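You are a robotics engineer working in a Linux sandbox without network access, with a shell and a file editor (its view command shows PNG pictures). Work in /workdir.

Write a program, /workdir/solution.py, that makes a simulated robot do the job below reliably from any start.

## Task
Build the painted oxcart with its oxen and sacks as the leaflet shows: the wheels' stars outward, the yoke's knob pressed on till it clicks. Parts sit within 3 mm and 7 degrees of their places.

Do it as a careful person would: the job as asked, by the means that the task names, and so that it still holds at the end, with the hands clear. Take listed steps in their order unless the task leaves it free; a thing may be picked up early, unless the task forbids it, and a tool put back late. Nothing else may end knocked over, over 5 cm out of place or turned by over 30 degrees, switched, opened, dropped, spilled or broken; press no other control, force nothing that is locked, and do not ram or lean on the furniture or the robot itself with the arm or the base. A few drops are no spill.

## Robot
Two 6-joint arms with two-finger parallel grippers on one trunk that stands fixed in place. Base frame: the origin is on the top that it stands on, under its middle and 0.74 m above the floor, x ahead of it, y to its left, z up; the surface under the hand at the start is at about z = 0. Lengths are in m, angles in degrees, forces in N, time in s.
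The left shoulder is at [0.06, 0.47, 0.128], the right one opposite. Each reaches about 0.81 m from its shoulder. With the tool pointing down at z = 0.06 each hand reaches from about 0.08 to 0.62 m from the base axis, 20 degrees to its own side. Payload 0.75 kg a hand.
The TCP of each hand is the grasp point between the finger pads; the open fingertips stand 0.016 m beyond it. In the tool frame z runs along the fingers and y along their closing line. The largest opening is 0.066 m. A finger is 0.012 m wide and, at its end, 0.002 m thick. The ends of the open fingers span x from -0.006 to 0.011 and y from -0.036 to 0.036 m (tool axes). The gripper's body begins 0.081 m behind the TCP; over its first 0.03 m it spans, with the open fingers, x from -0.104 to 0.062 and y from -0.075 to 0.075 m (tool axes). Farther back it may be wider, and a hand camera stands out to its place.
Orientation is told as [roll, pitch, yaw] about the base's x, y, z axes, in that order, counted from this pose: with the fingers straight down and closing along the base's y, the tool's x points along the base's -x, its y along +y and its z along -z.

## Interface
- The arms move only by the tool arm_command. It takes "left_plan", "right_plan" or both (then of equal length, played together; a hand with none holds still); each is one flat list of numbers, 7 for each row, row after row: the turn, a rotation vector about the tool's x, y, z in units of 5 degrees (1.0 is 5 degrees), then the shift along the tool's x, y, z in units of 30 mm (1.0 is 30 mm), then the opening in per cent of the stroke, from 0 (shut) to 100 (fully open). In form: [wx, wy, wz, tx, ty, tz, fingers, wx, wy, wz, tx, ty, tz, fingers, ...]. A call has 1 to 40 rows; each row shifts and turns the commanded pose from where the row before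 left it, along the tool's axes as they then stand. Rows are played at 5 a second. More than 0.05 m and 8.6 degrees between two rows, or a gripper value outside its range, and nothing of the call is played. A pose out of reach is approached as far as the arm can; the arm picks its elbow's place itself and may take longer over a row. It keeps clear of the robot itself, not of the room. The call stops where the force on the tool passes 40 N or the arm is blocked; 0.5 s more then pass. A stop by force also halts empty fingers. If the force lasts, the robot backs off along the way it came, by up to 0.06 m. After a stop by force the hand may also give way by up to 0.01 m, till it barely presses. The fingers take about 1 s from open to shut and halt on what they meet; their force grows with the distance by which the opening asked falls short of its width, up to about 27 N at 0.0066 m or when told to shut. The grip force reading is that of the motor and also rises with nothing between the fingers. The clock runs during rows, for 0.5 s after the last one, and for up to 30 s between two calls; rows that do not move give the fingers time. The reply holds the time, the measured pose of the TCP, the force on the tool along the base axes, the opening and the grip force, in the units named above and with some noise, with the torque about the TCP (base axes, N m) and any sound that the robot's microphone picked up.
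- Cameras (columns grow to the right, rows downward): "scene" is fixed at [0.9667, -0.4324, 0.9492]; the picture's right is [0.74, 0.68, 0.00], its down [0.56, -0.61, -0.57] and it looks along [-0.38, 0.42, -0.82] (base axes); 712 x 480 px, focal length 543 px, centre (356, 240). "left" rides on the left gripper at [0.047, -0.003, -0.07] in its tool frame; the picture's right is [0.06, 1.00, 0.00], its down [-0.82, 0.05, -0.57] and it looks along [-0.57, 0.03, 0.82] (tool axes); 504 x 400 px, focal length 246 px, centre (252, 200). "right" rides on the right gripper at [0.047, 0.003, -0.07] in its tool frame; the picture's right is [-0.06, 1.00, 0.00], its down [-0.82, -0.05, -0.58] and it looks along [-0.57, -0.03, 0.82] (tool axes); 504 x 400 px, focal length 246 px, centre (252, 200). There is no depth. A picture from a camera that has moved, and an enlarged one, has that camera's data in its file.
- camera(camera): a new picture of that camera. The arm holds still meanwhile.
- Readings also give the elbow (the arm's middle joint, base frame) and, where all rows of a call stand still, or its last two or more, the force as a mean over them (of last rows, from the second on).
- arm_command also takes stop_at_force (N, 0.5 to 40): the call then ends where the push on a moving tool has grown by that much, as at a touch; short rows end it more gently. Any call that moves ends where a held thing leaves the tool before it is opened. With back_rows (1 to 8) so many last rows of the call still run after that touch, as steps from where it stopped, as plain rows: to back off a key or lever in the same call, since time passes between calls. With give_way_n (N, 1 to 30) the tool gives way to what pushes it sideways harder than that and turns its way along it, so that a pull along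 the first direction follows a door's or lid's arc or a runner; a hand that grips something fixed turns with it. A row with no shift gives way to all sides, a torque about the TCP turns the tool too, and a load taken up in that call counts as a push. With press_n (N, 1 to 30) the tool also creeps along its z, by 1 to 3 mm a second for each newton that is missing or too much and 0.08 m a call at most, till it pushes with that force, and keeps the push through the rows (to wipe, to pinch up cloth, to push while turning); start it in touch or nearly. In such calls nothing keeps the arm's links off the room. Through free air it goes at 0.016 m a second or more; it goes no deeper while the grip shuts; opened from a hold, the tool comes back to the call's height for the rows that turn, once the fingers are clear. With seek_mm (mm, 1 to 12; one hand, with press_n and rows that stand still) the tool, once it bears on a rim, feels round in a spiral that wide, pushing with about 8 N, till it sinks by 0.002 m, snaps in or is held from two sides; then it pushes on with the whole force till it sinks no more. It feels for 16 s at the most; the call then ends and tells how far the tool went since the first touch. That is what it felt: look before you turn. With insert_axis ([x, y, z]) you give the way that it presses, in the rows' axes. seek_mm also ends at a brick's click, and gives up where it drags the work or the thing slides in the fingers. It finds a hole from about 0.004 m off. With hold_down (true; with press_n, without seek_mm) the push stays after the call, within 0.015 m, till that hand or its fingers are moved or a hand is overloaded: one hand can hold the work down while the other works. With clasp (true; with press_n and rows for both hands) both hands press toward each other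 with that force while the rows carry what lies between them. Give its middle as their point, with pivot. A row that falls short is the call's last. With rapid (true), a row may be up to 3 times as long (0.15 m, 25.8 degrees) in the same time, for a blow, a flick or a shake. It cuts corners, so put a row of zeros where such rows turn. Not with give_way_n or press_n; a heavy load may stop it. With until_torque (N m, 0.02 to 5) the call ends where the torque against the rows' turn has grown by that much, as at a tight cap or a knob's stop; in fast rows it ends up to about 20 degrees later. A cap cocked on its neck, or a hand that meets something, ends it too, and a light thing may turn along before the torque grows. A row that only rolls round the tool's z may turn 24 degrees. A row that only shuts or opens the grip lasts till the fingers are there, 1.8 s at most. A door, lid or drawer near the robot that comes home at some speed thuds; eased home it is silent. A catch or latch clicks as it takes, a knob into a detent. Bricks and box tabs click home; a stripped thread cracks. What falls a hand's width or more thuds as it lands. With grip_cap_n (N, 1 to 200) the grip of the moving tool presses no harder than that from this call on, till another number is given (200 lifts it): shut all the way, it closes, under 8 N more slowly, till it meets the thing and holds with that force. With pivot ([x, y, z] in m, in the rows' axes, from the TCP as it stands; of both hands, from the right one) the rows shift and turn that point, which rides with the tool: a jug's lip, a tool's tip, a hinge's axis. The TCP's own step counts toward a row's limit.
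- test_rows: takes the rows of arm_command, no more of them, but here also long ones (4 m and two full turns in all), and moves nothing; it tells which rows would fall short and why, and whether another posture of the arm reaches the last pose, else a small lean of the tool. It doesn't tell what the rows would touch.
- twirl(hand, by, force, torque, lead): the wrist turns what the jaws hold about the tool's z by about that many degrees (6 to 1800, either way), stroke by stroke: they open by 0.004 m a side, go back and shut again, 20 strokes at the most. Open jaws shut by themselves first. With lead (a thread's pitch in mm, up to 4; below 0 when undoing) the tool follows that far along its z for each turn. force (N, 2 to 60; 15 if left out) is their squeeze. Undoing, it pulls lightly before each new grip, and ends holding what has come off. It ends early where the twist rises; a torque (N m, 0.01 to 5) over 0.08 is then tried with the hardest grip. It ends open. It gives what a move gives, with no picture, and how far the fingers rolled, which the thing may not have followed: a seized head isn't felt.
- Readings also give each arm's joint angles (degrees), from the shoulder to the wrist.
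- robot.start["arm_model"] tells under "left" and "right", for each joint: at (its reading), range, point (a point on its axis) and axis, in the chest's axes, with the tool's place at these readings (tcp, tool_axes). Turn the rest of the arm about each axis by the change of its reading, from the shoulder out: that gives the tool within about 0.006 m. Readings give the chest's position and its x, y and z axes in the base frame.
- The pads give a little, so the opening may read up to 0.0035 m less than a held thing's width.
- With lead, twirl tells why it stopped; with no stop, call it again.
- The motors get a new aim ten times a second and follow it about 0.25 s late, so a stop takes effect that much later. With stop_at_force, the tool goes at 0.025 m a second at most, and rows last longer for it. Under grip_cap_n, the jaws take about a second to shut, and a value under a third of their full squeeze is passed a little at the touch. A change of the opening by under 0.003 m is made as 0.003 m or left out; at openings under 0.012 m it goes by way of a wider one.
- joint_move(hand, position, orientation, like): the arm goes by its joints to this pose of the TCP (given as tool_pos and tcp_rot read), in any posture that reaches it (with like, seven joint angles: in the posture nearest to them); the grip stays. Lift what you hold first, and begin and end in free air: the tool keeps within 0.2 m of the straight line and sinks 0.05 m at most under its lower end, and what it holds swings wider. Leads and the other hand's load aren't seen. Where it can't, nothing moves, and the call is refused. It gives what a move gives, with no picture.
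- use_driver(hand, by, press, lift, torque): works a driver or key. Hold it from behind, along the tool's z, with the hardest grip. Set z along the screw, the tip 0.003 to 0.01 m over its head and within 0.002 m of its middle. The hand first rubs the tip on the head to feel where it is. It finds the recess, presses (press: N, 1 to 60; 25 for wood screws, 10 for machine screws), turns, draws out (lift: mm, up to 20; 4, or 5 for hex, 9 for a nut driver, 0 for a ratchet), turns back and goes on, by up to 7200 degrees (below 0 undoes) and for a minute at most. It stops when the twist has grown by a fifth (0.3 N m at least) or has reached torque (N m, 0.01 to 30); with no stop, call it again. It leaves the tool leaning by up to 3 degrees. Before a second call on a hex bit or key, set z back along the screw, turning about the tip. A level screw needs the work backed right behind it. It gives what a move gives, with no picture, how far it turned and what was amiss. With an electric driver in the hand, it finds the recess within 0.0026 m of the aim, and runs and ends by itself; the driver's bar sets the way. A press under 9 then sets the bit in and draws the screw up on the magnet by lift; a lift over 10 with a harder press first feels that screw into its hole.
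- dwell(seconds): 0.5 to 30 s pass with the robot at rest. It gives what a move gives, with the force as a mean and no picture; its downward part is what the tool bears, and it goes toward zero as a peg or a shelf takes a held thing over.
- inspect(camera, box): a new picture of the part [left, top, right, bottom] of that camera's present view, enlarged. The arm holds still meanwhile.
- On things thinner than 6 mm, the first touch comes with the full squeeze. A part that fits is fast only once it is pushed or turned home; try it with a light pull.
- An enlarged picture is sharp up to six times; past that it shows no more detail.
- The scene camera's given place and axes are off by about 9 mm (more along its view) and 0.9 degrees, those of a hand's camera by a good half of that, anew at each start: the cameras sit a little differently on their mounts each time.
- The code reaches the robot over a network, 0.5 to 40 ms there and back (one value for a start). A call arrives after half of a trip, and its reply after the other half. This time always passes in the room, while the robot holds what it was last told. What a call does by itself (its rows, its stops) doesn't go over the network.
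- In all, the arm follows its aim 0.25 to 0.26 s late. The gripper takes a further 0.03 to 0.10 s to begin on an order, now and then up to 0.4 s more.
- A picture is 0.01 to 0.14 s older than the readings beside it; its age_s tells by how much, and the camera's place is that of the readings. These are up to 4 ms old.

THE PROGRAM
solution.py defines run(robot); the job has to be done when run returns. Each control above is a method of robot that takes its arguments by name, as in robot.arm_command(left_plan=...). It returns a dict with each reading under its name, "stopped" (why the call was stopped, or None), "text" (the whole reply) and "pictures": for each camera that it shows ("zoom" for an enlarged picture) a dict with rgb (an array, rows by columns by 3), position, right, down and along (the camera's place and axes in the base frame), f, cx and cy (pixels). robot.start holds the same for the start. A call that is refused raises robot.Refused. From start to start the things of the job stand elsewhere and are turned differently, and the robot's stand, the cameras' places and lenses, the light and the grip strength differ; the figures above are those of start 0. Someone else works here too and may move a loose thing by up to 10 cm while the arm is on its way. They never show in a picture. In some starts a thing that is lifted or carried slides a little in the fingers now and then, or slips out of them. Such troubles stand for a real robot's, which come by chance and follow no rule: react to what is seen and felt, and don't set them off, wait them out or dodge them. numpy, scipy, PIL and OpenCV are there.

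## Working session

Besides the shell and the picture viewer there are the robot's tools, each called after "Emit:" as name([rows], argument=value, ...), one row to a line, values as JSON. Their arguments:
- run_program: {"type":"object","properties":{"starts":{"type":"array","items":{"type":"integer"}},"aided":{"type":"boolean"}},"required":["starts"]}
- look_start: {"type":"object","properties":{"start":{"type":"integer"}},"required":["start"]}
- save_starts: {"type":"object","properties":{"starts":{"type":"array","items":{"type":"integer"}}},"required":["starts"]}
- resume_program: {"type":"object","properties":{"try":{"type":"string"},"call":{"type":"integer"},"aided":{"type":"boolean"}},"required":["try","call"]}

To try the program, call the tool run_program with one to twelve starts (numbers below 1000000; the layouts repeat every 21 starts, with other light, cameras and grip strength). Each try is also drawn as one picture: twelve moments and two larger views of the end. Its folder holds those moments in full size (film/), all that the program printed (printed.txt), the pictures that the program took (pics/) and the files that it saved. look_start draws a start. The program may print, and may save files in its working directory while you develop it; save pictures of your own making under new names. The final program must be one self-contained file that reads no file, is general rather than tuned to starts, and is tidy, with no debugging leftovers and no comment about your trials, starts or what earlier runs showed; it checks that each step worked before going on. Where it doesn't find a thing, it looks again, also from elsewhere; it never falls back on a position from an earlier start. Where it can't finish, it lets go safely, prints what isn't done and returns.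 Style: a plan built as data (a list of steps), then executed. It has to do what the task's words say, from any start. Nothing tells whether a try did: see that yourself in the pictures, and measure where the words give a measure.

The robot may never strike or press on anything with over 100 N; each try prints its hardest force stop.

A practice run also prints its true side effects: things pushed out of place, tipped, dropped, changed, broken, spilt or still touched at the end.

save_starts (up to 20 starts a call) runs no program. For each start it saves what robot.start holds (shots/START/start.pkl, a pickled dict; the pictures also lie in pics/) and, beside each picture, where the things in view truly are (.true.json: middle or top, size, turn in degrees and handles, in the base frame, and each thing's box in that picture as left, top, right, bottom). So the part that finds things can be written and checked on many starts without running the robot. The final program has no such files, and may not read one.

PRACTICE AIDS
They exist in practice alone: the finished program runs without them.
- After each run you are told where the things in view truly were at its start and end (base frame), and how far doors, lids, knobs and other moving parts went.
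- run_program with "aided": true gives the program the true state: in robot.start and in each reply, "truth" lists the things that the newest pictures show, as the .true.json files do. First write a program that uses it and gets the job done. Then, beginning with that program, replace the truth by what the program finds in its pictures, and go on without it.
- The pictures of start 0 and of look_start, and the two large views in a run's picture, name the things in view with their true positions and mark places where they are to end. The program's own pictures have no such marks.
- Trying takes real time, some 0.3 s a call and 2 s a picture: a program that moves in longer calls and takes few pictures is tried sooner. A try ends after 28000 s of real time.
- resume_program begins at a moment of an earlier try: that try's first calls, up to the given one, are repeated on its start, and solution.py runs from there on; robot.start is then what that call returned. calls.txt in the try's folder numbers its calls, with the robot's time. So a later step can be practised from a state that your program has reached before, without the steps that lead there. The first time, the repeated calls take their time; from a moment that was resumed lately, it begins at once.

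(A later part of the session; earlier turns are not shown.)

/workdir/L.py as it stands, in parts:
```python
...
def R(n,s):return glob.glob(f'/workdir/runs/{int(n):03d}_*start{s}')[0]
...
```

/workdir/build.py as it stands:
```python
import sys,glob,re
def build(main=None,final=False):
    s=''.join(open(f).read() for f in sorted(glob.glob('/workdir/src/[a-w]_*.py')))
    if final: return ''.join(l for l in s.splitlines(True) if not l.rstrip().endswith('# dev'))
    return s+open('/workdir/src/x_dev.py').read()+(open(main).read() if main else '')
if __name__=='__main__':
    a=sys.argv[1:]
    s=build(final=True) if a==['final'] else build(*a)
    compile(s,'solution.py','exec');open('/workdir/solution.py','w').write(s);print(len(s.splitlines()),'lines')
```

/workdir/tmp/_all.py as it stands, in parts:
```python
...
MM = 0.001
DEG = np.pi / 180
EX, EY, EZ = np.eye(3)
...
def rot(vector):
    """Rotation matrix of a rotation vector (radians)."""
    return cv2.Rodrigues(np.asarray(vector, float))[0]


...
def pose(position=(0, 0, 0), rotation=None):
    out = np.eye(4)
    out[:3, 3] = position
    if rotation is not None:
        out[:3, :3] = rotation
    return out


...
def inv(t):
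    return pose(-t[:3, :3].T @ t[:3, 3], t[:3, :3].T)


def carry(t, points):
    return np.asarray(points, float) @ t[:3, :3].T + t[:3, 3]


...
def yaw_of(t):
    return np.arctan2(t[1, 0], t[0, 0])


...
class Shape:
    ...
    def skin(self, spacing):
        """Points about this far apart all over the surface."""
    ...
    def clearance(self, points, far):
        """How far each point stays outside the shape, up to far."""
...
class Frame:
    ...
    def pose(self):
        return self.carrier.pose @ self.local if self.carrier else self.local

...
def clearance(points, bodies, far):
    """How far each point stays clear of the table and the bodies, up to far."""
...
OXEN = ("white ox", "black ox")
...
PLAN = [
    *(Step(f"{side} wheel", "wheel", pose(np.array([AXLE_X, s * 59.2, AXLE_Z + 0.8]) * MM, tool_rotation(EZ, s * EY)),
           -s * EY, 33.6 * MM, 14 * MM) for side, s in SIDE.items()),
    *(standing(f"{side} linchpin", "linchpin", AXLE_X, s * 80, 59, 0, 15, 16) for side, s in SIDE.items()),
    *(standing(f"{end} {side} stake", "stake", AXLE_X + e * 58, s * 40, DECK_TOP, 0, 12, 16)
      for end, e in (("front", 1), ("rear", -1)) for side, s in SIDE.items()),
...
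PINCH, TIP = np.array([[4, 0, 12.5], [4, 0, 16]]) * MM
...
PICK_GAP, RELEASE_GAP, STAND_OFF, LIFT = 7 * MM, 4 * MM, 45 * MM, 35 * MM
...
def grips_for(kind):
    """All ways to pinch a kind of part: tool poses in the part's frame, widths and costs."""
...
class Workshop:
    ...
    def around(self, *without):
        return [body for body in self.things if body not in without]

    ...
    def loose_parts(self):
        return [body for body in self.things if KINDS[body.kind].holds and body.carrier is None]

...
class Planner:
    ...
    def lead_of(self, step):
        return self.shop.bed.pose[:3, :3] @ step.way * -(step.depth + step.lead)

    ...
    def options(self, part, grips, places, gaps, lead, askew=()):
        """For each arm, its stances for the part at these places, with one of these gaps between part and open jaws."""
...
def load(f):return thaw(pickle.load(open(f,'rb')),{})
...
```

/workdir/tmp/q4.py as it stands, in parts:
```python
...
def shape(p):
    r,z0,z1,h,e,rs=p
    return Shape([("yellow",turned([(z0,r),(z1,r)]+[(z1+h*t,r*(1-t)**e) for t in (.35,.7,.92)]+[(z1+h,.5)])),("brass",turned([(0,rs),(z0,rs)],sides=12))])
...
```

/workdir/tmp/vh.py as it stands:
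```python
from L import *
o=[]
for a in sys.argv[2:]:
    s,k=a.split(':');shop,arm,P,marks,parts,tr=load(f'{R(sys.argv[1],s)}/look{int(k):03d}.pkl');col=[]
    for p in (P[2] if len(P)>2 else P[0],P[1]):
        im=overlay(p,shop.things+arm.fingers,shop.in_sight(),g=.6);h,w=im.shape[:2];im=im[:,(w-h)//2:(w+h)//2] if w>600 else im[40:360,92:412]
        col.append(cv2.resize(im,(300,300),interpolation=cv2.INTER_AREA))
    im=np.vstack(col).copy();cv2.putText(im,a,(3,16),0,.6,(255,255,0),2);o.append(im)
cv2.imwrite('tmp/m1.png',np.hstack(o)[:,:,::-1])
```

```bash
cd /workdir && cat > tmp/o3.py <<'E'
from L import *
np.set_printoptions(precision=1)
rows=pickle.load(open('tmp/o1.pkl','rb'))
for name,k,cnt in [a.split(':') for a in sys.argv[1:]]:
  for r in [r for r in rows if r[0].endswith(name) and r[1]==k][:int(cnt)]:
    shop,arm,P,marks,parts,tr=load(f'runs/{r[0]}/look{r[2]:03d}.pkl')
    rm=[]
    for b in arm.bodies[:4]:
        pts=carry(b.pose,b.shape.skin(2*MM));c=[(clearance(pts,[o],.01).min(),o.kind) for o in shop.around(parts[0])];c=min(c)
        if c[0]<3*MM:rm.append(f'{b.kind}/{c[1]} {c[0]/MM:.1f}')
    print(r[0][-2:],k,r[2],r[5],r[6],'T',r[7],'F',arm.force,rm)
E
./py tmp/o3.py t39:w:8 t33:w:8 t29:w:7 t26:w:6 t31:b:7 t39:b:7
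```

```text
39 w 166 [0.8 2.1 3.7] [10.4 -0.4  0.9] T [ 0.2 -5.4  1. ] F [ 8.3  8.5 10.9] []
39 w 167 [1.  2.4 5. ] [ 9.8 -0.3  0. ] T [ 0.2 -5.4  3. ] F [4.1 6.1 5.4] []
39 w 168 [1.4 0.9 9.2] [ 9.4 -0.3  0. ] T [ 0.2 -6.4  7. ] F [-0.1  0.   6. ] []
39 w 169 [1.1 0.7 9.2] [ 9.2 -0.3  0. ] T [ 0.2 -6.4  7. ] F [-0.8  0.4  7.2] []
39 w 170 [ 2.1 -0.5  9.1] [ 9.1 -0.2  0.2] T [ 1.3 -7.4  7. ] F [10.  11.3 15. ] []
39 w 171 [0.6 1.  9.4] [ 9.4  0.1 -0.1] T [-1.1 -6.8  7. ] F [0.8 1.8 7.6] []
39 w 172 [-0.2  0.3  9.1] [ 9.2 -0.2  0.1] T [-2.1 -7.8  7. ] F [-0.4 -0.9  5. ] []
39 w 173 [2.1 0.2 9.2] [ 9.1 -0.4  0.2] T [ 0.9 -7.8  7. ] F [2.4 1.7 5.8] []
33 w 163 [1.2 2.2 6.5] [10.4 -0.2  0.8] T [ 0.1 -3.4  3. ] F [0.7 1.3 5.6] ['lens/stake 2.6']
33 w 164 [ 0.4  0.8 10.8] [9.4 0.2 0.2] T [ 0.  -4.4  7. ] F [4.3 4.7 7.9] ['lens/stake 0.7']
33 w 165 [-0.1 -0.8  7.3] [ 9.7  3.  -0.2] T [ 1.  -5.5  4. ] F [9.1 5.3 9.9] ['lens/stake 1.8']
33 w 166 [ 1.7  1.6 14.7] [9.7 0.1 0.5] T [ 0.6 -3.4 11. ] F [ 3.9  2.3 10.5] ['lens/stake -1.0']
33 w 167 [ 2.3 -0.2 15.4] [ 9.4 -0.5 -0.2] T [ 0.7 -4.8 12. ] F [ 4.1  3.3 13.4] ['lens/stake -0.8']
33 w 168 [ 2.4  1.3 15.1] [ 9.7 -0.3 -0.1] T [ 0.4 -4.2 12. ] F [ 8.   5.2 20. ] ['lens/stake -1.5']
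33 w 169 [ 2.2  1.2 15.8] [ 9.7 -0.8  0.2] T [-0.4 -4.5 12. ] F [ 9.7  4.4 26. ] ['lens/stake -1.4']
33 w 170 [ 2.4  0.5 15. ] [ 9.6 -0.6 -0.1] T [ 0.7 -5.3 12. ] F [11.4  9.3 29.2] ['lens/stake -1.1']
29 w 192 [0.1 0.  1. ] [ 0.1 -1.2 -0.4] T [ 1.7 -0.2  0. ] F [4.  9.1 7.6] []
29 w 193 [2.1 0.3 3.6] [ 0.2 -3.3 -0.2] T [ 1.7 -0.2  0. ] F [-0.2 -2.2 -7.3] []
29 w 199 [ 3.6 -1.3  8. ] [ 2.9 -3.9 -0.2] T [ 5.2 -3.   5. ] F [-3.2  4.8  8.8] []
29 w 200 [0.3 1.8 8.8] [ 6.1 -1.2 -0. ] T [ 3.3 -2.5  6. ] F [ 0.1  1.  12.8] []
29 w 201 [1.1 0.2 9.1] [ 5.3 -1.5 -0.5] T [ 4.  -3.7  6. ] F [ 1.4 -4.5 15.5] []
29 w 202 [-0.7  1.2  8.5] [ 5.5 -0.7  0.2] T [ 3.3 -2.5  6. ] F [ 2.  -3.8 16.4] []
29 w 203 [0.9 1.4 8.6] [ 5.3 -1.  -0.5] T [ 4.5 -1.8  6. ] F [-1.8 -1.7 12.5] []
26 w 163 [-1.  -0.2  5.5] [ 8.9 -0.6 -0.5] T [ 1.1 -5.9  3. ] F [-1.8 -7.5  6.6] []
26 w 164 [2.4 0.1 9. ] [ 9.6 -4.7 -0.2] T [ 1.1 -5.9  6. ] F [ 1.6  5.8 13.4] []
26 w 165 [-2.8  0.7 10.9] [ 8.9  0.2 -0.3] T [-0.6 -4.5  8. ] F [ 6.9  7.  11.5] []
26 w 166 [-3.7  1.2  9.4] [ 8.9  0.4 -0.3] T [-0.6 -4.5  6. ] F [ 8.9  4.7 16.5] []
26 w 167 [-1.9 -0.1  9.9] [ 8.5 -0.7  0.3] T [ 0.1 -5.7  7. ] F [14.8 15.6 19.7] []
26 w 168 [-3.2  0.3 12.7] [ 9.  -0.3  0. ] T [-0.6 -4.5  9. ] F [20.7  9.9 22. ] []
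31 b 192 [-0.5  0.2  7.2] [-9.7  2.2 -0.8] T [nan nan nan] F [ 6.1 -3.1  8. ] []
31 b 193 [0.5 0.4 6.5] [-9.7  2.4 -0.4] T [nan nan nan] F [ 5.3 -4.1 13.9] []
31 b 194 [-1.8 -0.   6.9] [-8.7  2.5 -0.5] T [nan nan nan] F [ 4.4 -3.6 10.9] []
31 b 195 [1.6 0.8 5.3] [-8.4  0.1  0.2] T [nan nan nan] F [ 1.8 -4.2 12.9] ['lens/stake 2.1']
31 b 196 [-1.1 -1.   6.8] [-10.1   2.9  -0.5] T [nan nan nan] F [ 5.9 -5.2 12. ] ['lens/stake 1.4']
31 b 197 [-0.5  0.4  8.9] [-9.3  0.6  0. ] T [nan nan nan] F [0.9 0.4 6.4] ['lens/stake -1.9']
31 b 198 [1.1 0.2 5.3] [-8.4 -0.1 -0.3] T [nan nan nan] F [-2.6  3.3  7.1] ['lens/stake -2.4']
39 b 231 [ 2.4 -1.7  7.4] [-9.8 -1.8 -0. ] T [nan nan nan] F [ 2.7 -3.6  8.7] []
39 b 232 [1.7 0.1 7.9] [-9.2 -1.2 -0.1] T [nan nan nan] F [-12.2  12.3  -1.3] []
39 b 233 [ 1.9 -0.8  4.8] [-8.9 -0.6 -0. ] T [nan nan nan] F [ 9.2 -7.8 11.7] []
39 b 234 [ 0.1 -0.6  8. ] [-8.8  1.  -0.2] T [nan nan nan] F [ 6.2 -6.3  9.8] []
39 b 235 [-1.1 -0.9  6.2] [-9.1  2.6 -0.5] T [nan nan nan] F [ 7.8 -7.3 14. ] []
39 b 236 [-0.3 -0.2  5.6] [-9.6  3.3 -0.5] T [nan nan nan] F [-0.6  2.5  7. ] []
39 b 237 [-1.1 -0.7  7.6] [-9.2  1.3 -0.2] T [nan nan nan] F [ 2.  -2.3 10.3] []
```

```bash
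cd /workdir && W=150 ./G 36 31 1320 1680 'STEP|in hand \[.*\]$|grasp' | grep -v try | head -32; W=150 ./G 36 24 1600 1840 'STEP|in hand \[.*\]$|grasp|left at' | grep -v try | head -30
```

```text
[1331 1202] STEP GET white ox STOP white ox R 8.72 z [-0.11 -0.63 -0.77] x [ 0.13 0.75 -0.64]
[1346 1224] grasp miss [ 0.27 -0.14 -0.51] width 27.1 27.0
[1352 1228] in hand [ 0.49 0.52 0.05 1.2 -0.05 -0.92]
[1352 1228] STEP PUT white ox STOP white ox R 7.3 z [ 0.12 -0.64 -0.76] x [-0.13 0.75 -0.65]
[1381 1246] STEP GET white ox R 3.58 z [ 0.5 0.22 -0.84] x [-0.86 0.09 -0.49]
[1393 1264] grasp miss [ 0.65 0.2 -0.01] width 27.1 27.0
[1399 1268] in hand [-2.93 -0.11 -0.13 0.78 2.44 -0.87]
[1399 1268] STEP PUT white ox STOP white ox R 6.37 z [ 0.46 0.2 -0.87] x [-0.82 -0.29 -0.5 ]
[1431 1293] STEP GET white ox R 4.94 z [ 0.18 0.24 -0.96] x [-0.98 0.04 -0.17]
[1443 1303] grasp miss [ 0.06 -0.84 0.06] width 27.3 27.0
[1449 1307] in hand [-2.29 0.65 0.56 -0.33 2.22 -2.51]
[1449 1307] STEP PUT white ox STOP white ox R 7.18 z [ 0.18 0.05 -0.98] x [-0.98 -0.01 -0.19]
[1475 1324] STEP GET white ox R 4.47 z [ 0.5 0.22 -0.84] x [-0.86 0.09 -0.49]
[1488 1337] grasp miss [-0.2 -0.44 -0.07] width 27.5 27.0
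[1494 1340] in hand [-2.24 -0.44 0.34 -2.5 2.01 0.01]
[1494 1340] STEP PUT white ox STOP white ox R 6.38 z [ 0.45 0.21 -0.87] x [-0.81 -0.3 -0.49]
[1524 1361] STEP GET white ox R 5.34 z [ 0.34 0.23 -0.91] x [-0.94 0.06 -0.34]
[1537 1373] grasp miss [ 0.05 0.98 -0.33] width 27.1 27.0
[1543 1376] in hand [-4.69 -0.11 0.85 0.28 5.17 -0.28]
[1543 1376] STEP PUT white ox STOP white ox R 7.32 z [ 0.26 0.22 -0.94] x [-0.71 -0.62 -0.34]
[1576 1402] STEP GET white ox R 4.78 z [ 0.5 0.22 -0.84] x [-0.86 0.09 -0.49]
[1588 1412] grasp miss [-0.1 -0.18 -0.62] width 27.3 27.0
[1594 1416] in hand [-2.62 -0.38 0.02 -0.98 2.3 -0.92]
[1594 1416] STEP PUT white ox STOP white ox R 7.02 z [ 0.21 0.45 -0.87] x [-0.43 -0.75 -0.49]
[1625 1442] STEP GET white ox R 4.96 z [ 0.18 0.24 -0.96] x [ 0.98 -0.04 0.17]
[1637 1457] grasp miss [-0.46 -0.1 0.12] width 27.3 27.0
[1643 1460] in hand [ 3.71 -0.47 0.01 -0.27 -3.74 -1.4 ]
[1643 1460] STEP PUT white ox R 3.16 z [ 0.18 0.17 -0.97] x [ 0.98 -0.04 0.18]
[1680 1493] STEP GET black ox STOP black ox L 7.59 z [-0.64 0.02 -0.77] x [-0.77 0.06 0.64]
[1600 1499] left at [-0.45 0.46 -0.09 0.28 0.59 0.82]
[1606 1499] STEP GET black ox L 3.35 z [ 0.32 -0.26 -0.91] x [ 0.94 -0.02 0.34]
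[1619 1526] grasp miss [0.16 0.14 0.28] width 27.4 27.0
[1625 1529] in hand [-2.06 -0.49 -0.19 -1.26 1.66 0.76]
[1625 1529] STEP PUT black ox L 5.01 z [ 0.33 -0.22 -0.92] x [ 0.94 -0.02 0.35]
[1652 1558] left at [-12.21 0.88 -0.29 -1.25 -1.92 3.59]
[1661 1565] STEP GET black ox L 2.82 z [ 0.32 -0.26 -0.91] x [-0.94 0.02 -0.34]
[1677 1585] grasp miss [-0.23 -0.99 -0.2 ] width 27.2 27.0
[1683 1588] in hand [ 3.59 -0.67 0.1 -1.67 -3.42 0.25]
[1683 1588] STEP PUT black ox STOP black ox L 7.73 z [ 0.3 -0.14 -0.94] x [-0.89 0.32 -0.33]
[1707 1609] left at [ 0.03 0.11 0.3 0.18 -0.35 0.27]
[1711 1609] STEP GET black ox L 6.2 z [ 0.48 -0.26 -0.84] x [-0.87 -0.01 -0.49]
[1727 1627] grasp miss [0.63 0.22 0.84] width 27.2 27.0
[1733 1630] in hand [ 4.02 -0.31 -0.14 -0.09 -3.27 1.85]
[1733 1630] STEP PUT black ox STOP black ox L 7.78 z [ 0.5 -0.02 -0.87] x [-0.87 0. -0.5 ]
[1760 1653] left at [-0.1 -2. -0.26 2.24 0.37 -0.82]
[1765 1653] STEP GET black ox L 6.35 z [ 0.15 -0.25 -0.96] x [-0.98 0.05 -0.17]
[1777 1664] grasp miss [-0.67 0.25 -0.51] width 27.4 27.0
[1783 1668] in hand [ 2.12 -0.35 -0.08 -1.38 -2.83 -2.46]
[1783 1668] STEP PUT black ox STOP black ox L 7.74 z [ 0.1 -0.15 -0.98] x [-0.75 0.64 -0.17]
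[1809 1692] left at [-0.27 -0.23 -0.37 -1. 0.13 0.02]
[1813 1692] STEP GET black ox L 5.16 z [ 0.48 -0.26 -0.84] x [-0.87 -0.01 -0.49]
[1826 1704] grasp miss [ 0.02 0.32 -0.48] width 27.2 27.0
[1832 1707] in hand [ 3.33 0.82 0.05 1.56 -2.41 0.28]
[1832 1707] STEP PUT black ox STOP black ox L 8.76 z [ 0.51 -0.03 -0.86] x [-0.86 -0. -0.51]
```

```bash
cd /workdir && cat > tmp/o4.py <<'E'
from L import *
import L as M,re
np.set_printoptions(precision=1)
for run,ss in ((36,(21,24,26,28,29,30,31,32,33,34,36,39)),(32,(1,2,9,14,16,17,19,20))):
  for s in ss:
    d=R(run,s)
    for name in OXEN:
        m=[l for l in open(d+'/out.txt') if f'STEP GET {name}' in l]
        if not m:continue
        shop,b=load(f'{d}/at{m[0][1:].split()[0]}.pkl');step=next(x for x in PLAN if x.name==name);part=next(p for p in shop.loose_parts() if p.kind==name)
        G=grips_for(name);keep=abs(G[0][:,1,2])<.01;G=[g[keep] for g in G];out=[];sg=1 if name[0]=='w' else -1
        for a in (0,5,9,11.5,14):
            e=pose(EY*-sg*14*MM);pl=shop.bed.pose@step.place@e@pose(rotation=rot(EX*a*sg*DEG))@inv(e)
            o=b.planner.options(part,G,pl[None],RELEASE_GAP*np.array([1,2]),b.planner.lead_of(step))
            al=sorted([(st.cost,arm.hand[0],n,st) for arm in o for n,st in o[arm].items() if st.tool[2,2]<-.33],key=lambda t:t[0])
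            out.append(f'{al[0][0]:4.1f}{al[0][1]}{"+" if al[0][3].tool[0,0]>0 else "-"}{carry(G[0][al[0][2]],PINCH)[0]/MM:3.0f} n{sum(x[0]<8 for x in al):2d}' if al else '     -       ')
        print(s,name[0],shop.bed.pose[:2,3]/MM,round(yaw_of(shop.bed.pose)/DEG),' | '.join(out))
E
time ./py tmp/o4.py
```

```text
21 w [406.9  22.9] 0      -        |      -        |  5.9r+-36 n 1 |  3.5r--15 n 4 |  1.2r--15 n 9
21 b [406.9  22.9] 0  6.0l+-36 n 1 |  2.8l+-36 n 4 |  1.6l-  7 n 8 |  1.1l-  7 n12 |  0.2l--15 n19
24 w [417. -15.] -4  4.5r-  7 n 1 |  1.8r-  7 n 8 |  0.9r-  7 n10 |  0.4r--15 n14 |  0.2r--15 n20
24 b [417.  -14.9] -4      -        |  6.2l+-36 n 1 |  3.9l+-36 n 3 |  1.8l--15 n 7 |  0.5l--15 n14
26 w [414.2  20.9] -167  0.4l--15 n27 |  0.1l--15 n46 |  0.1l--15 n39 |  0.1l--15 n36 |  0.1l--15 n39
28 w [408.2   7.9] -1      -        |  3.5r+-36 n 3 |  2.2r+-36 n 6 |  1.4r-  7 n10 |  0.2r--15 n15
28 b [408.1   7.9] -1      -        |  4.7l+-36 n 2 |  2.8l+-36 n 4 |  1.4l--15 n10 |  0.2l--15 n17
29 w [415.1  17.2] -168  0.4l--15 n30 |  0.1l--15 n47 |  0.1l--15 n42 |  0.1l--15 n41 |  0.1l--15 n37
29 b [415.4  15.6] -168  0.3r--15 n26 |  0.1r--15 n34 |  0.1r--15 n35 |  0.1r--15 n38 |  0.1r--15 n43
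30 w [462.  -28.4] 0      -        |  5.1r+-36 n 2 |  3.2r+-36 n 4 |  2.1r--15 n 6 |  0.3r--15 n13
30 b [454.5  48.3] 7  5.2l+-36 n 2 |  2.4l-  7 n 5 |  1.2l-  7 n 9 |  0.8l--15 n13 |  0.2l--15 n21
31 w [412.2  27. ] -1      -        |      -        |  4.4r+-36 n 2 |  2.8r--15 n 6 |  0.6r--15 n11
31 b [412.3  27.1] 0  3.7l-  7 n 4 |  1.5l-  7 n 8 |  0.9l-  7 n10 |  0.4l--15 n13 |  0.2l--15 n23
32 w [465.2  34.4] -2      -        |      -        |      -        |      -        |  4.6r--36 n 3
32 b [459.9 -16. ] -7      -        |      -        |      -        |  4.0l--15 n 3 |  1.6l-  7 n11
33 w [394.1  25.2] 2      -        |  5.3r+-36 n 1 |  3.1r+-36 n 4 |  2.1r--15 n 8 |  0.3r--15 n14
33 b [394.1  25.4] 2  2.9l-  7 n 4 |  1.1l-  7 n 9 |  0.5l--15 n11 |  0.2l--15 n17 |  0.1l--15 n24
34 w [450.   21.5] -165  1.2l+-15 n16 |  0.2l--15 n42 |  0.1l--15 n40 |  0.1l--15 n40 |  0.1l--15 n43
36 w [428.3  12.1] 5      -        |      -        |  5.5r+-36 n 1 |  3.3r--15 n 4 |  1.0r--15 n10
36 b [428.4  12. ] 5  6.4l+-36 n 1 |  2.9l+-36 n 4 |  1.6l-  7 n 8 |  1.1l-  7 n13 |  0.2l--15 n20
39 w [414.4   0.9] 0      -        |  3.6r+-36 n 3 |  2.0r-  7 n 7 |  1.3r-  7 n10 |  0.2r--15 n16
39 b [414.3   0.9] 0  5.9l+-36 n 1 |  2.8l+-36 n 4 |  1.6l-  7 n 8 |  1.0l-  7 n12 |  0.2l--15 n19
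1 w [417.3 -18.2] 3      -        |  3.0r+-36 n 4 |  1.8r-  7 n 7 |  1.2r-  7 n10 |  0.2r--15 n15
1 b [417.3 -18.2] 3      -        |  5.7l+-36 n 1 |  3.3l+-36 n 4 |  1.6l--15 n 8 |  0.3l--15 n17
2 w [434.    9.7] 3      -        |      -        |  6.0r+-36 n 1 |  3.6r--15 n 4 |  1.1r-  7 n 9
2 b [395.5 -13.2] -9  7.3l+-36 n 1 |  3.8l+-36 n 3 |  2.5l+-36 n 4 |  1.2l--15 n 9 |  0.2l--15 n17
9 w [503.2 -31.8] 7      -        |      -        |      -        |      -        |  3.2r--36 n 4
9 b [498.9  -5.1] 9      -        |      -        |      -        |  6.0l--15 n 2 |  2.6l--36 n10
14 w [425.5 -37.9] -168  0.7r--15 n33 |  0.3l--15 n56 |  0.2l--15 n51 |  0.1l--15 n50 |  0.1l--15 n51
14 b [430.8   9.2] 179  0.5r--15 n33 |  0.2r--15 n50 |  0.1r--15 n35 |  0.1r--15 n38 |  0.1r--15 n43
16 w [436.3  32.5] 3      -        |      -        |      -        |  4.6r--15 n 2 |  1.6r-  7 n 8
16 b [436.4  32.5] 3  6.1l+-36 n 1 |  2.9l+-36 n 4 |  1.6l-  7 n 8 |  1.1l-  7 n12 |  0.2l--15 n19
17 w [452.3   2. ] -6      -        |  6.8r+-36 n 1 |  3.8r+-36 n 3 |  2.6r--15 n 7 |  0.5r--15 n13
17 b [452.2   2. ] -6      -        |  5.1l+-36 n 1 |  3.3l+-36 n 3 |  1.5l--15 n 7 |  0.3l--15 n14
19 w [461.8  41.8] -3      -        |      -        |      -        |      -        |  3.5r--36 n 5
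19 b [461.9  42.3] -2  7.6l+-36 n 1 |  3.9l+-36 n 2 |  2.5l+-36 n 4 |  1.3l--15 n 9 |  0.2l--15 n17
20 w [462.9 -44.9] -8      -        |      -        |  4.6r+-36 n 2 |  2.8r--15 n 5 |  0.7r--15 n11
20 b [459.4  -3.5] 6      -        |      -        |      -        |  4.2l--15 n 3 |  1.8l-  7 n11
real	0m8.121s
user	0m7.981s
sys	0m0.120s
```

```bash
cd /workdir; W=170 ./G 36 31 2052 2150 | grep -v "feed\|touch" | head -40
```

```text
[2052 1862] STEP PRESS knob left 1.26 531.12 z [ 0.08 -0.93 -0.36]
[2058 1880] catch up [ 33. 41. 5. -0. 0. 17. 1. 9. 1. 26. -9. 38. 3. -64. -15. -15.]
[2058 1880] look217 left dtool [-0.49 -0.82 0.26 0.36 2.35 1.29] share 0.53 0.85 knob 0.61/0.00
[2064 1887] catch up [68. 50. 43. 43. 39. 39. 35. 44. 47. 35. 38. 40. 16. 16. 19. 10.]
[2064 1887] look218 left dtool [ 0.11 0.42 -0.05 0.91 0.25 0.49] share 0.67 0.84 knob 0.61/0.85
[2068 1894] press [ 0.33 -0.01 -1.07] [-13. 8.1 2.3]
[2069 1895] press [ 0.6 -0.53 -1.17] [-10.4 6.8 4.9]
[2070 1896] press [ 0.4 -0.71 -1.46] [-14.5 8. 7.3]
[2071 1897] press [ 0.78 -1.03 -1.67] [-2.8 3.1 10.2]
[2072 1898] press [ 1.09 -0.98 -2.36] [-7.8 5.5 13.8]
[2073 1898] press [ 0.56 -1.54 -2.48] [-9.4 7.6 15.6]
[2074 1899] press [ 0.61 -1.54 -2.57] [-3.1 3.3 20.4]
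[2075 1900] press [ 0.8 -1.45 -2.57] [-2.6 3.3 21.8]
[2076 1900] press [ 0.82 -1.47 -2.68] [ 6.8 -2.5 25.1]
[2077 1901] press [ 0.82 -1.47 -2.69] [ 5.6 -2.7 28.9]
[2078 1902] HEARD None ['heard: snap']
[2078 1902] press [ 0.81 -1.09 -2.99] [-2.5 1. 29.8]
[2078 1902] ! pressed 11 True [ 0.81 -1.09 -2.99] [-2.5 1. 29.8]
[2086 1906] track bed [0.66 0.67 0.68] [-0.12 -0.77 -0.72]
[2086 1906] STEP GET knob R 2.23 z [ 0.39 0.66 -0.64] x [-0.33 -0.55 -0.77]
[2092 1923] catch up [165. 129. 109. 105. 99. 106. 101. 121. 111. 100. 124. 106. 243. 115. 105. 241.]
[2092 1923] look219 right dtool [ 0.28 0.31 -0.1 0.55 1.08 -0.2 ] share 0.66 0.88 knob 0.85/0.88
[2098 1930] look220 right dtool [ 0.01 0.02 -0.07 0.16 -0.27 0.16] share 0.59 0.89 knob 0.82/0.88
[2101 1934] grasp miss [-0.1 -0.26 -0.43] width 14.7 15.3
[2105 1934] catch up [204. 177. 147. 145. 139. 146. 142. -15. 36. 16. -6. 58. 58. 120. 146. 158.]
[2105 1934] look221 right dtool [-0.01 0.02 -0.02 0.36 0.45 0.23] share 0.58 0.91 knob 0.56/0.94
[2105 1934] in hand [ 0.3 -2.23 -0.36 1.43 -0.28 -0.5 ]
[2105 1934] STEP PUT knob R 2.99 z [ 0.48 0.57 -0.67] x [-0.44 -0.51 -0.74]
[2106 1942] ! journey miss 14.23 2.11 [ 0.2 0.84 0.27 -0.33 0.69 -0.73] [-0.43 0.74 -0.2 0.56 0.05 -1.03]
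[2110 1942] track bed [0.32 0.82] [-1.51 -5.67 -4.2 ]
[2110 1942] catch up [248. 224. 187. 180. 190. 172. 191. 3. 33. 5. 54. 79. 181. 19. 82. 172.]
[2110 1942] look222 right dtool [ 0.13 0.25 -0.25 -0.57 -1.28 -1.17] share 0.17 0.71 knob 0.60/0.94
[2117 1948] track bed [0.36 0.72] [-2.18 -3.45 -5.44]
[2117 1948] catch up [296. 264. 220. 221. 220. 216. 219. 42. 218. 27. 40. 93. 77. 45. 85. 73.]
[2117 1948] look223 right dtool [-0.01 0.04 -0.29 -0.03 0.6 0.13] share 0.13 0.62 knob 0.73/0.95
[2132 1964] track bed [0.5 0.79] [-0.94 5.26 -2.35]
[2132 1964] catch up [287. 246. 206. 196. 206. 198. 188. 12. 7. 37. 56. -35. 91. 40. 74. 58.]
[2132 1964] look224 right dtool [-0. 0. 0.36 -0.01 0.02 0.28] share 0.63 0.89 knob 0.74/0.93
[2132 1964] try 1 0.6 [-0.1 0.56 0. ] [ 2.56 -1.93 0.9 ] in hand [ 0.61 -14.51 -0.88 -0.49 -0.03 3.6 ]
[2141 1973] look225 right dtool [ 0.08 -0.15 -0.14 0.47 0.86 0.06] share 0.73 0.88 knob 0.84/0.90
```

```bash
cd /workdir && W=170 ./G 36 29 985 1240 | grep -v "feed" | head -60
```

```text
[988 816] track bed [0.69 0.69 0.72] [-0.07 0.06 0.52]
[991 816] STEP GET left side R 3.97 z [ 0.76 0.07 -0.64] x [-0.64 0.01 -0.77]
[996 832] catch up [ 132. 114. 94. 28. 93. -131. -113. -164. -123. -105. -127. 90. 94. -16. 36. 18.]
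[996 832] look96 right dtool [ 0.05 0. 0.25 -0.11 0.02 -0.89] share 0.74 0.91 side 0.54/0.93
[1001 836] catch up [ 106. 87. 67. 23. 40. -83. -89. -78. -109. -91. -107. 69. 70. 1. 25. 19.]
[1001 836] look97 right dtool [0. 0. 0.29 0.12 0.22 0.03] share 0.0 0.88 side 0.53/0.95
[1004 841] grasp miss [0.73 0.54 0.3 ] width 4.1 4.6
[1010 845] catch up [ 38. 111. 88. 69. 88. -25. 69. -25. -42. -48. -73. -77. 89. 91. 1. 88.]
[1010 845] look98 right dtool [-0.03 0.06 -0.17 -0.13 0.1 0.05] share 0.0 0.9 side 0.59/0.93
[1010 845] in hand [-4.13 -2.06 0.54 -0.04 1.73 -2.2 ]
[1010 845] STEP PUT left side R 3.75 z [ 0.74 -0. -0.67] x [-0.67 0. -0.74]
[1015 857] catch up [ 212. 180. 152. 153. 157. -43. 149. -40. -51. -46. -109. -9. 79. 74. 150. 153.]
[1015 857] look99 right dtool [ 0.36 0.21 -0.12 0.42 -0.32 -0.16] share 0.65 0.85 side 0.67/0.94
[1023 864] look100 right dtool [-0.11 0.13 0.08 -0.03 0.09 0.15] share 0.6 0.81 side 0.69/0.94
[1038 876] catch up [172. 150. 127. 126. 125. -52. 127. -66. -32. -62. -94. 13. 125. 126. 131. 125.]
[1038 876] look101 right dtool [-0.15 0.27 -0.15 0.75 0.27 0.48] share 0.6 0.75 side 0.63/0.92
[1055 893] catch up [ 158. 132. 107. 99. 107. -12. 111. -35. 30. -53. -101. -7. 111. 107. 115. 110.]
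[1055 893] look102 right dtool [ 0.18 -0.12 0.13 -0.3 0.04 0.07] share 0.43 0.74 side 0.37/0.94
[1055 893] try 1 7.54 [ 3.42 -0.03 0. ] [ 0.52 -0.29 -0.55] in hand [-1.81 -2.15 -0.89 -6.36 1.98 1.6 ]
[1068 906] track bed [0.7 0.7 0.7] [-0.16 -0.89 -0.06]
[1068 906] catch up [ 152. 137. 110. 111. 105. 113. 103. -36. 32. -56. -108. 27. 112. 113. 118. 109.]
[1068 906] look103 right dtool [ 0.05 -0.02 0. 0.01 -0.03 0.08] share 0.36 0.75 side 0.46/0.91
[1068 906] try 2 9.97 [ 7.23 -0.97 0. ] [ 0.63 -1.69 -0.15] in hand [-2.01 -3.16 -0.71 -8.78 2.06 4.45]
[1085 925] catch up [117. 164. 139. 147. 100. 25. -3. -58. -22. -42. -92. 20. 55. 145. 143. 86.]
[1085 925] look104 right dtool [-0.2 0.28 -0.18 0.42 -0.07 0.02] share 0.57 0.78 side 0.69/0.95
[1085 925] try 3 51.17 [-8.82 0.56 -0. ] [ 0.28 4.2 -0.22] in hand [-1.59 1.39 -1.01 -1.55 1.32 -1.16]
[1094 934] look105 right dtool [-0.01 0.05 -0.03 0.23 -0.03 0.3 ] share 0.53 0.79 side 0.71/0.94
[1108 946] catch up [ 151. 133. 112. 92. 105. -14. 98. -40. 17. -53. -107. -0. 114. 109. 109. 109.]
[1108 946] look106 right dtool [ 0.04 -0.01 0.1 0.4 0.5 0.77] share 0.26 0.74 side 0.65/0.93
[1108 946] try 4 3.56 [ 3.95 -0.5 0. ] [ 0.24 1.65 -0.99] in hand [-0.88 3.56 -0.48 -1.42 -0.49 3.39]
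[1116 954] look107 right dtool [-0.09 0.15 -0.22 -0.26 -0.68 -0.47] share 0.58 0.74 side 0.70/0.96
[1116 954] left at [-0.53 -2.62 -1.51 1.73 -0.44 4.99]
[1120 963] look108 right dtool [-0.28 0.14 0.14 -0.64 0.66 0.14] share 0.54 0.7 side 0.68/0.97
[1124 963] track bed [0.69 0.71] [-0.17 -0.84 0.01]
[1127 963] STEP GET left side L 2.6 z [ 0.64 -0.1 -0.76] x [ 0.77 -0.02 0.64]
[1132 981] look109 left dtool [-0.11 0.24 0.07 0.85 0.1 -0.06] share 0.56 0.73 side 0.90/0.96
[1137 984] track bed [0.68 0.69 0.69] [-0.11 -0.85 -0.09]
[1137 984] look110 left dtool [-0.04 0.11 0.09 -0.22 0.15 0.01] share 0.61 0.73 side 0.84/0.96
[1140 988] grasp miss [ 0.42 0.52 -0.58] width 3.7 4.6
[1143 988] catch up [212. 170. 146. 140. 143. 142. 12. 11. -7. -26. -18. 49. 112. 146. 148. 141.]
[1143 988] look111 left dtool [-0.01 -0.07 0.15 -0.35 -0.54 -1.2 ] share 0.47 0.74 side 0.77/0.93
[1143 988] in hand [-3.18 -0.79 -0.3 2.12 0.92 -1.39]
[1143 988] STEP PUT left side L 6.41 z [ 0.65 -0.05 -0.76] x [ 0.76 -0.02 0.65]
[1146 988] look112 left dtool [-0.01 -0.01 0.01 -0.08 -0.06 -0.16] share 0.46 0.74 side 0.79/0.96
[1154 998] look113 left dtool [-0.06 -0.08 0.03 -0.2 -0.18 -0.07] share 0.55 0.73 side 0.77/0.96
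[1154 998] try 1 2.06 [-1.43 -1.57 0. ] [-0.1 0.89 -1.36] in hand [-1.34 -1.34 1.22 -0.5 0.21 -0.36]
[1162 1004] look114 left dtool [-0.06 -0. -0.04 0.83 0.63 1.17] share 0.64 0.71 side 0.56/0.96
[1162 1004] left at [-0.19 -1.55 -1.88 0.77 0.01 5.13]
[1166 1006] look115 left dtool [ 0.06 0.04 -0.06 0.02 0.28 0.29] share 0.62 0.7 side 0.73/0.97
[1173 1006] STEP GET left side L 7.33 z [ 0.64 -0.1 -0.76] x [-0.77 0.02 -0.64]
[1177 1016] look116 left dtool [-0.78 1.37 -0.15 2.17 1.93 2.91] share 0.65 0.73 side 0.82/0.96
[1182 1019] look117 left dtool [-0.02 0.08 0.06 -0.45 -0.62 -1.1 ] share 0.56 0.73 side 0.71/0.96
[1188 1025] grasp miss [-0.29 -0.07 0.53] width 4.1 4.6
[1191 1025] look118 left dtool [ 0.05 -0.09 -0.02 -0.4 0.01 -0.22] share 0.57 0.72 side 0.67/0.95
[1191 1025] in hand [ 2.23 0.69 0.04 -0.43 -0.8 0.63]
[1191 1025] STEP PUT left side L 6.72 z [ 0.65 -0.06 -0.76] x [-0.76 0.01 -0.65]
[1194 1025] look119 left dtool [ 0.03 -0.04 -0.01 -0.04 -0. 0.03] share 0.56 0.72 side 0.62/0.93
[1200 1030] catch up [ 163. 141. 118. 118. 96. -13. 96. -21. 20. -56. -104. 33. 108. 114. 117. 107.]
[1200 1030] look120 left dtool [-0.08 -0.07 0.22 -0.3 -0.48 -1.54] share 0.66 0.72 side 0.55/0.95
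[1200 1030] try 1 1.97 [-1.8 -1.87 -0. ] [-0.65 1.59 -2.7 ] in hand [ 2.83 3.05 1.79 1.3 -0.89 -1.06]
```

```bash
cd /workdir && cat > tmp/k1.py <<'E'
from L import *
np.set_printoptions(precision=1)
last=None
for k in range(int(sys.argv[3]),int(sys.argv[4])):
    shop,arm,P,marks,parts,tr=load(f'{R(sys.argv[1],sys.argv[2])}/look{k:03d}.pkl');B=inv(shop.bed.pose)
    st=sorted([(tuple((carry(B,t['centre'])/MM).round().astype(int).tolist()),t['tilt'],t['yaw']) for t in tr if ('stake' in t['name'] or 'side' in t['name']) and abs(carry(B,t['centre'])[1])<.07])
    print(k,parts[0].kind if parts else '',' '.join(f'{a}/{b}/{c}'.replace(' ','') for a,b,c in st if a[1]*int(sys.argv[5])>=0),arm.force)
E
./py tmp/k1.py 36 29 99 110 1; W=120 ./G 36 29 1023 1068 feed; ./py tmp/vh.py 36 29:100 29:101 29:102 29:103 29:107
```

```text
99 side (-133,37,112)/0/87.0 (-78,39,188)/1/0.0 (-17,37,112)/0/179.0 [-2.7 -5.1  1.8]
100 side (-133,37,112)/0/87.0 (-75,38,173)/0/-1.0 (-17,37,112)/0/179.0 [2.1 5.1 4.2]
101 side (-133,38,112)/4/89.0 (-74,39,157)/0/-1.0 (-17,39,112)/2/178.0 [12.1 25.4  3.7]
102 side (-134,37,112)/2/91.0 (-73,39,118)/2/-3.0 (-13,38,112)/8/178.0 [1.7 4.2 8.1]
103 side (-135,36,112)/4/89.0 (-73,40,121)/2/-3.0 (-14,39,113)/8/178.0 [2.6 4.2 4.6]
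104 side (-133,36,112)/0/89.0 (-66,39,163)/6/-2.0 (-16,38,112)/2/179.0 [13.  22.2  8. ]
105 side (-133,37,112)/2/90.0 (-74,38,156)/2/-2.0 (-16,38,112)/1/179.0 [12.  24.4  2.7]
106 side (-134,37,112)/2/91.0 (-73,38,118)/2/-2.0 (-13,38,112)/8/178.0 [2.4 7.4 9.1]
107 side (-135,37,112)/4/90.0 (-73,38,118)/2/-2.0 (-14,38,113)/6/179.0 [ 0.9 -1.9 -6.3]
108 side (-135,37,112)/4/90.0 (-73,38,118)/2/-2.0 (-14,38,113)/6/179.0 [ 9.8 15.1  3.7]
109 side (-135,37,112)/4/90.0 (-73,38,118)/2/-2.0 (-14,38,113)/6/179.0 [-8.6 13.  -2.6]
[1024 866] feed 58.06 [-0.01 -1.16 0. ] [ 0.14 -0.12 -0.07]
[1025 867] feed 55.65 [ 3.1 -1.53 0. ] [-0.06 -0.19 0.01]
[1026 868] feed 55.56 [ 1.96 0.7 -0. ] [ 0.2 -0.21 -0.11]
[1027 869] feed 55.84 [ 1. 1.26 -0. ] [ 0.16 -0.13 0.15]
[1028 870] feed 55.75 [ 0.87 0.91 -0. ] [ 0.1 -0.1 0.18]
[1029 871] feed 54.16 [-1.01 0.45 -0. ] [-0.07 0.1 0.17]
[1030 871] feed 53.88 [-0.29 -0.23 0. ] [ 0.22 0.1 -0.29]
[1031 872] feed 52.47 [ 0.78 -0.84 0. ] [ 0.18 -0.03 -0.42]
[1032 873] feed 52.3 [-1.07 0.33 -0. ] [ 0.23 -0.04 -0.36]
[1033 874] feed 48.02 [-0.29 -1.12 0. ] [-0.09 0.17 -0.25]
[1034 875] feed 47.61 [-0.27 -0.6 0. ] [ 0.12 0.13 -0.31]
[1035 876] feed 43.54 [-0.65 -1.42 0. ] [-0.09 0.25 -0.38]
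[1039 879] feed 40.93 [ 0.29 1.02 -0. ] [-0.24 -0.12 0.36]
[1040 880] feed 35.07 [-0.36 -0.81 0. ] [ 0.02 0.01 -0.38]
[1041 882] feed 27.22 [ 0.14 -1.35 0. ] [ 0.09 -0.04 -0.52]
[1042 883] feed 24.26 [ 0.68 -1.2 0. ] [ 0.47 -0.2 -0.5 ]
[1043 884] feed 17.47 [ 0.96 -1.19 0. ] [-0.01 0.04 -0.55]
[1044 885] feed 11.12 [ 0.98 -0.45 0. ] [ 0.11 -0.12 -0.3 ]
[1045 886] feed 9.73 [ 0.99 -0.18 0. ] [ 0.28 -0.15 -0.34]
[1046 887] feed 9.54 [ 1.09 -0.09 0. ] [ 0.39 -0.25 -0.31]
[1047 888] feed 7.96 [ 1.16 -0.24 0. ] [ 0.26 -0.37 -0.44]
[1048 889] feed 7.58 [ 1.08 -0.36 0. ] [-0.11 -0.51 -0.1 ]
[1049 890] feed 6.5 [ 1.37 -0.15 0. ] [-0.04 -0.65 -0.11]
[1050 891] feed 6.5 [ 1.39 -0.19 0. ] [ 0.02 -0.65 -0.16]
[1051 892] feed 6.22 [ 1.37 -0.36 0. ] [ 0.06 -0.74 -0.31]
[1052 893] feed 6.02 [ 1.37 -0.49 0. ] [ 0.07 -0.77 -0.3 ]
[1058 899] feed 12.5 [ 2.27 -1.3 0. ] [ 0.15 -0.2 -0.52]
[1059 900] feed 12.6 [ 2.25 -1.45 0. ] [ 0.17 -0.21 -0.58]
[1060 901] feed 12.73 [ 2.15 -1.61 0. ] [ 0.34 -0.32 -0.52]
[1061 902] feed 10.19 [ 3.1 -1.97 0. ] [ 0.11 -0.64 -0.33]
[1062 903] feed 9.9 [ 3.11 -1.79 0. ] [ 0.24 -0.65 -0.39]
[1063 904] feed 9.9 [ 3.11 -1.67 0. ] [ 0.22 -0.64 -0.31]
[1064 905] feed 9.9 [ 3.11 -1.47 0. ] [ 0.25 -0.63 -0.27]
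[1065 906] feed 10.09 [ 3.4 -0.94 0. ] [ 0.33 -0.66 -0.19]
```

View /workdir/tmp/m1.png

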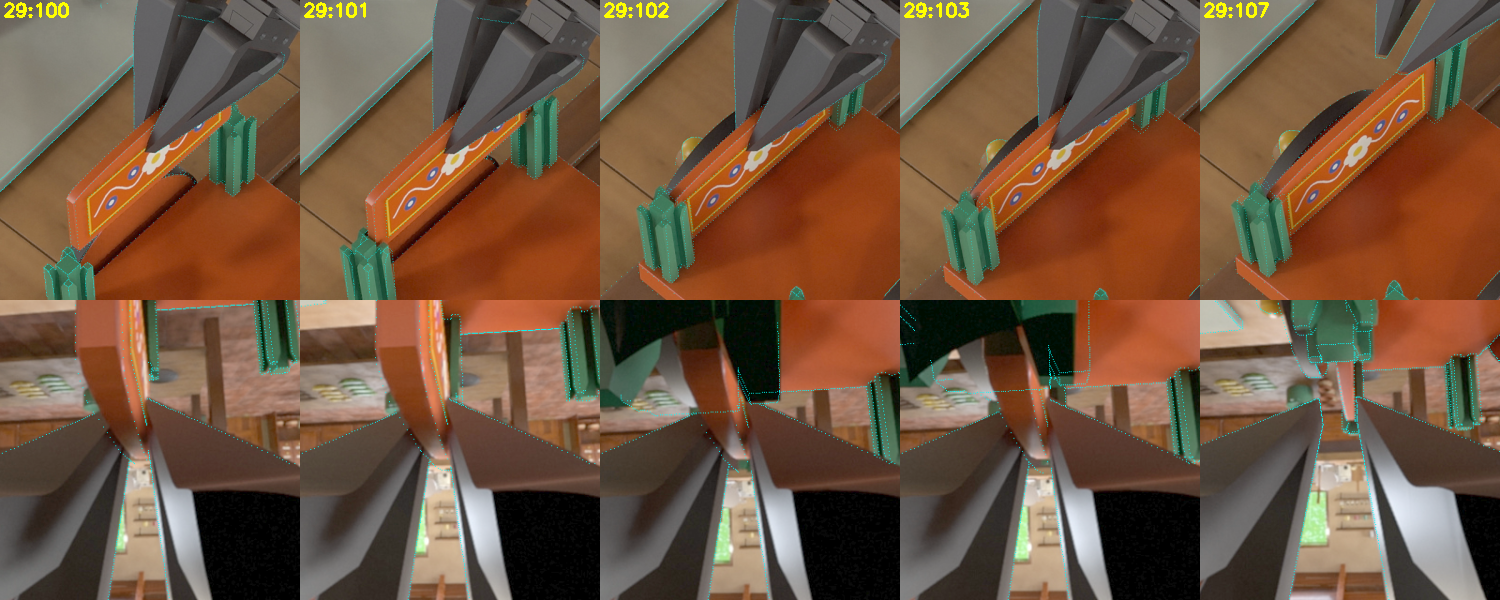

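```bash
cd /workdir && ./py tmp/k1.py 36 29 113 150 1 | awk '{k=$3$4$5; if (k!=l) print; l=k}' | cut -c1-130; W=150 ./G 36 29 1200 1260 | grep -v "feed\|catch" | head; W=150 ./G 36 29 1430 1540 'try|left at|look'
```

```text
113 side (-136,37,112)/6/91.0 (-73,39,117)/1/-2.0 (-14,38,112)/7/178.0 [-1.  -5.3  9.8]
114 side (-136,37,112)/6/90.0 (-73,39,116)/1/-3.0 (-14,38,112)/6/179.0 [ 1.8 -2.7 -5.7]
118 side (-136,38,113)/6/91.0 (-73,38,117)/2/-3.0 (-14,37,113)/7/179.0 [ 1.4 -0.6  5.5]
119 side (-136,38,113)/7/90.0 (-73,38,117)/3/-4.0 (-14,37,113)/7/179.0 [ 1.4 -0.6  5.5]
120 side (-137,37,113)/8/90.0 (-73,39,116)/1/-3.0 (-14,38,112)/5/178.0 [-8.1 10.3  4.5]
121 side (-136,38,113)/6/90.0 (-73,38,117)/1/-3.0 (-15,38,112)/6/179.0 [ 1.7 -0.1 -5.4]
123 side (-136,38,113)/6/90.0 (-73,39,117)/1/-3.0 (-15,38,112)/6/179.0 [11.8 -1.8 -3.2]
124 side (-136,39,113)/6/90.0 (-73,39,117)/1/-3.0 (-15,38,112)/6/179.0 [0.9 0.9 4.1]
125 side (-135,39,113)/6/90.0 (-72,39,117)/1/-3.0 (-14,38,112)/6/179.0 [ 0.8  0.  -7.8]
126 side (-136,38,113)/6/90.0 (-73,38,117)/1/-3.0 (-15,38,112)/6/179.0 [-4.9  5.6  0.9]
128 side (-136,38,113)/6/90.0 (-73,38,118)/1/-3.0 (-15,38,112)/5/179.0 [ 11.9 -13.6   2.3]
129 side (-136,38,114)/7/89.0 (-73,38,119)/3/-3.0 (-15,37,113)/5/179.0 [ 1.3 -4.   9.5]
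130 side (-136,38,114)/7/89.0 (-72,37,119)/4/-3.0 (-15,37,112)/4/179.0 [ 1.4 -0.9 -6.3]
131 gate (-138,35,114)/7/89.0 (-74,36,119)/4/-3.0 (-17,36,112)/4/179.0 [ -8.1 -15.1  -2.2]
132 gate (-139,34,114)/7/89.0 (-75,35,119)/4/-3.0 (-18,36,112)/4/179.0 [1.7 4.1 3.3]
133 gate (-141,34,114)/7/89.0 (-77,35,119)/4/-3.0 (-20,37,112)/4/179.0 [-0.5 -1.8 -6.5]
134 gate (-136,38,114)/7/89.0 (-72,37,119)/4/-3.0 (-15,37,112)/4/179.0 [-6.3 -6.6 -1.1]
136 gate (-136,38,114)/8/89.0 (-73,40,119)/5/-2.0 (-16,40,112)/6/179.0 [3.5 5.9 5.2]
137 gate (-137,40,115)/9/89.0 (-73,42,121)/4/-2.0 (-16,40,112)/6/179.0 [2.8 3.4 7.8]
138 gate (-138,39,115)/11/89.0 (-74,41,121)/4/-2.0 (-17,40,112)/4/178.0 [-5.5 -4.7  4. ]
139 gate (-138,39,116)/11/89.0 (-74,39,122)/1/-3.0 (-17,37,112)/1/177.0 [2.3 3.  5.7]
140 gate (-138,39,117)/10/89.0 (-74,39,122)/1/-3.0 (-16,37,112)/3/179.0 [ 1.   2.1 -5.4]
141 gate (-137,39,117)/10/89.0 (-74,39,122)/1/-3.0 (-15,37,112)/3/179.0 [-6.8  9.9 -0.4]
142 gate (-136,40,117)/10/89.0 (-73,39,122)/1/-3.0 (-15,37,112)/3/179.0 [ 0.7 -2.9  4.5]
144 gate (-140,39,117)/10/89.0 (-77,39,122)/1/-3.0 (-19,38,112)/3/179.0 [ 2.4 -0.4  4.5]
145 gate (-139,39,117)/10/89.0 (-76,38,122)/1/-3.0 (-18,37,112)/3/179.0 [ 0.2 -0.9  2.9]
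146 gate (-139,40,117)/10/89.0 (-75,39,121)/2/-3.0 (-18,37,112)/4/179.0 [-5.8  2.2  4.1]
147 gate (-139,39,117)/10/89.0 (-75,38,121)/2/-3.0 (-18,37,112)/4/179.0 [ 2.4 -0.4  8.2]
148 gate (-139,40,117)/10/89.0 (-75,39,121)/2/-3.0 (-18,37,112)/3/179.0 [-6.4  2.7  3. ]
149 gate (-139,39,117)/10/89.0 (-75,38,120)/3/-3.0 (-18,37,112)/3/179.0 [14.  -6.2  1.3]
[1200 1030] look120 left dtool [-0.08 -0.07 0.22 -0.3 -0.48 -1.54] share 0.66 0.72 side 0.55/0.95
[1200 1030] try 1 1.97 [-1.8 -1.87 -0. ] [-0.65 1.59 -2.7 ] in hand [ 2.83 3.05 1.79 1.3 -0.89 -1.06]
[1208 1039] look121 left dtool [-0.01 0.03 -0.04 0.32 0.5 1.45] share 0.55 0.73 side 0.83/0.97
[1208 1039] left at [ 0.61 0.07 -1.6 1.69 0.91 3.58]
[1212 1047] look122 left dtool [ 0.06 0.2 0.03 0.1 0.11 -0.2 ] share 0.56 0.7 side 0.51/0.96
[1226 1047] STEP GET right side L 0.92 z [ 0.5 -0.01 -0.87] x [ 0.87 -0.02 0.5 ]
[1230 1056] look123 left dtool [ 0.14 -0.09 0.05 0.28 -0.1 0.44] share 0.83 0.68 side 0.85/0.00
[1235 1058] look124 left dtool [ 0.1 -0.02 -0.07 0.08 -0.39 -0.11] share 0.85 0.7 side 0.77/0.00
[1242 1065] grasp miss [ 0.09 -0.04 0.89] width 3.7 4.6
[1248 1068] look125 left dtool [ 0.06 -0.06 -0.06 0.2 0.31 0.13] share 0.82 0.7 side 0.83/0.00
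[1430 1244] look143 left dtool [-0. -0.09 0.08 0.17 0.19 0.26] share 0.82 0.76 gate 0.72/0.94
[1434 1254] look144 left dtool [ 0.28 0.05 -0.01 -1.01 -0.05 -2.02] share 0.76 0.61 gate 0.57/0.91
[1439 1260] look145 left dtool [ 0.07 0.14 0.17 0.46 -0.06 0.25] share 0.71 0.58 gate 0.55/0.93
[1450 1272] look146 left dtool [-0.04 0.07 0.05 -0.25 -0.46 -0.34] share 0.7 0.62 gate 0.58/0.91
[1450 1272] try 1 47.22 [-0.14 1.77 -0. ] [ 6.62 -0.47 -0.05] in hand [ 2.02 -7.25 0.46 -2.62 -1.62 -6.33]
[1461 1284] look147 left dtool [ 0.09 -0.03 -0.03 -0.48 -0.19 0.24] share 0.66 0.59 gate 0.52/0.88
[1461 1284] try 2 50.19 [-0.53 -1.41 -0. ] [ 0.39 -0.15 0.16] in hand [ 1.78 -8.12 0.48 -3.1 -1.31 -6. ]
[1472 1295] look148 left dtool [-0.04 -0.04 -0.07 0.1 0.05 -0.34] share 0.67 0.6 gate 0.57/0.92
[1472 1295] try 3 50.1 [-0.49 -3.55 0. ] [-0.69 -0.14 -0.18] in hand [ 1.88 -7.89 0.37 -3.41 -1.24 -5.85]
[1488 1310] look149 left dtool [ 0.05 -0.01 -0.02 0.04 0.12 0.53] share 0.66 0.59 gate 0.54/0.87
[1507 1329] look150 left dtool [-0.07 -0.05 0.03 -0.37 -0.33 -0.92] share 0.48 0.48 gate 0.61/0.75
[1507 1329] try 4 0.06 [-0.04 -0.27 0. ] [-0.11 -0.29 -0.16] in hand [ 1.77 -8.51 0.56 -3.73 -1.27 -5.49]
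[1515 1338] look151 left dtool [ 0.04 -0.08 -0.1 -0.45 -0.31 -0.1 ] share 0.57 0.46 gate 0.84/0.86
[1515 1338] left at [-0.31 0.2 0.09 0.07 0.54 -0.6 ]
[1535 1356] look152 right dtool [ 0.03 0.34 0.1 -0.18 0.23 -0.49] share 0.84 0.61 sack 0.61/0.69
```

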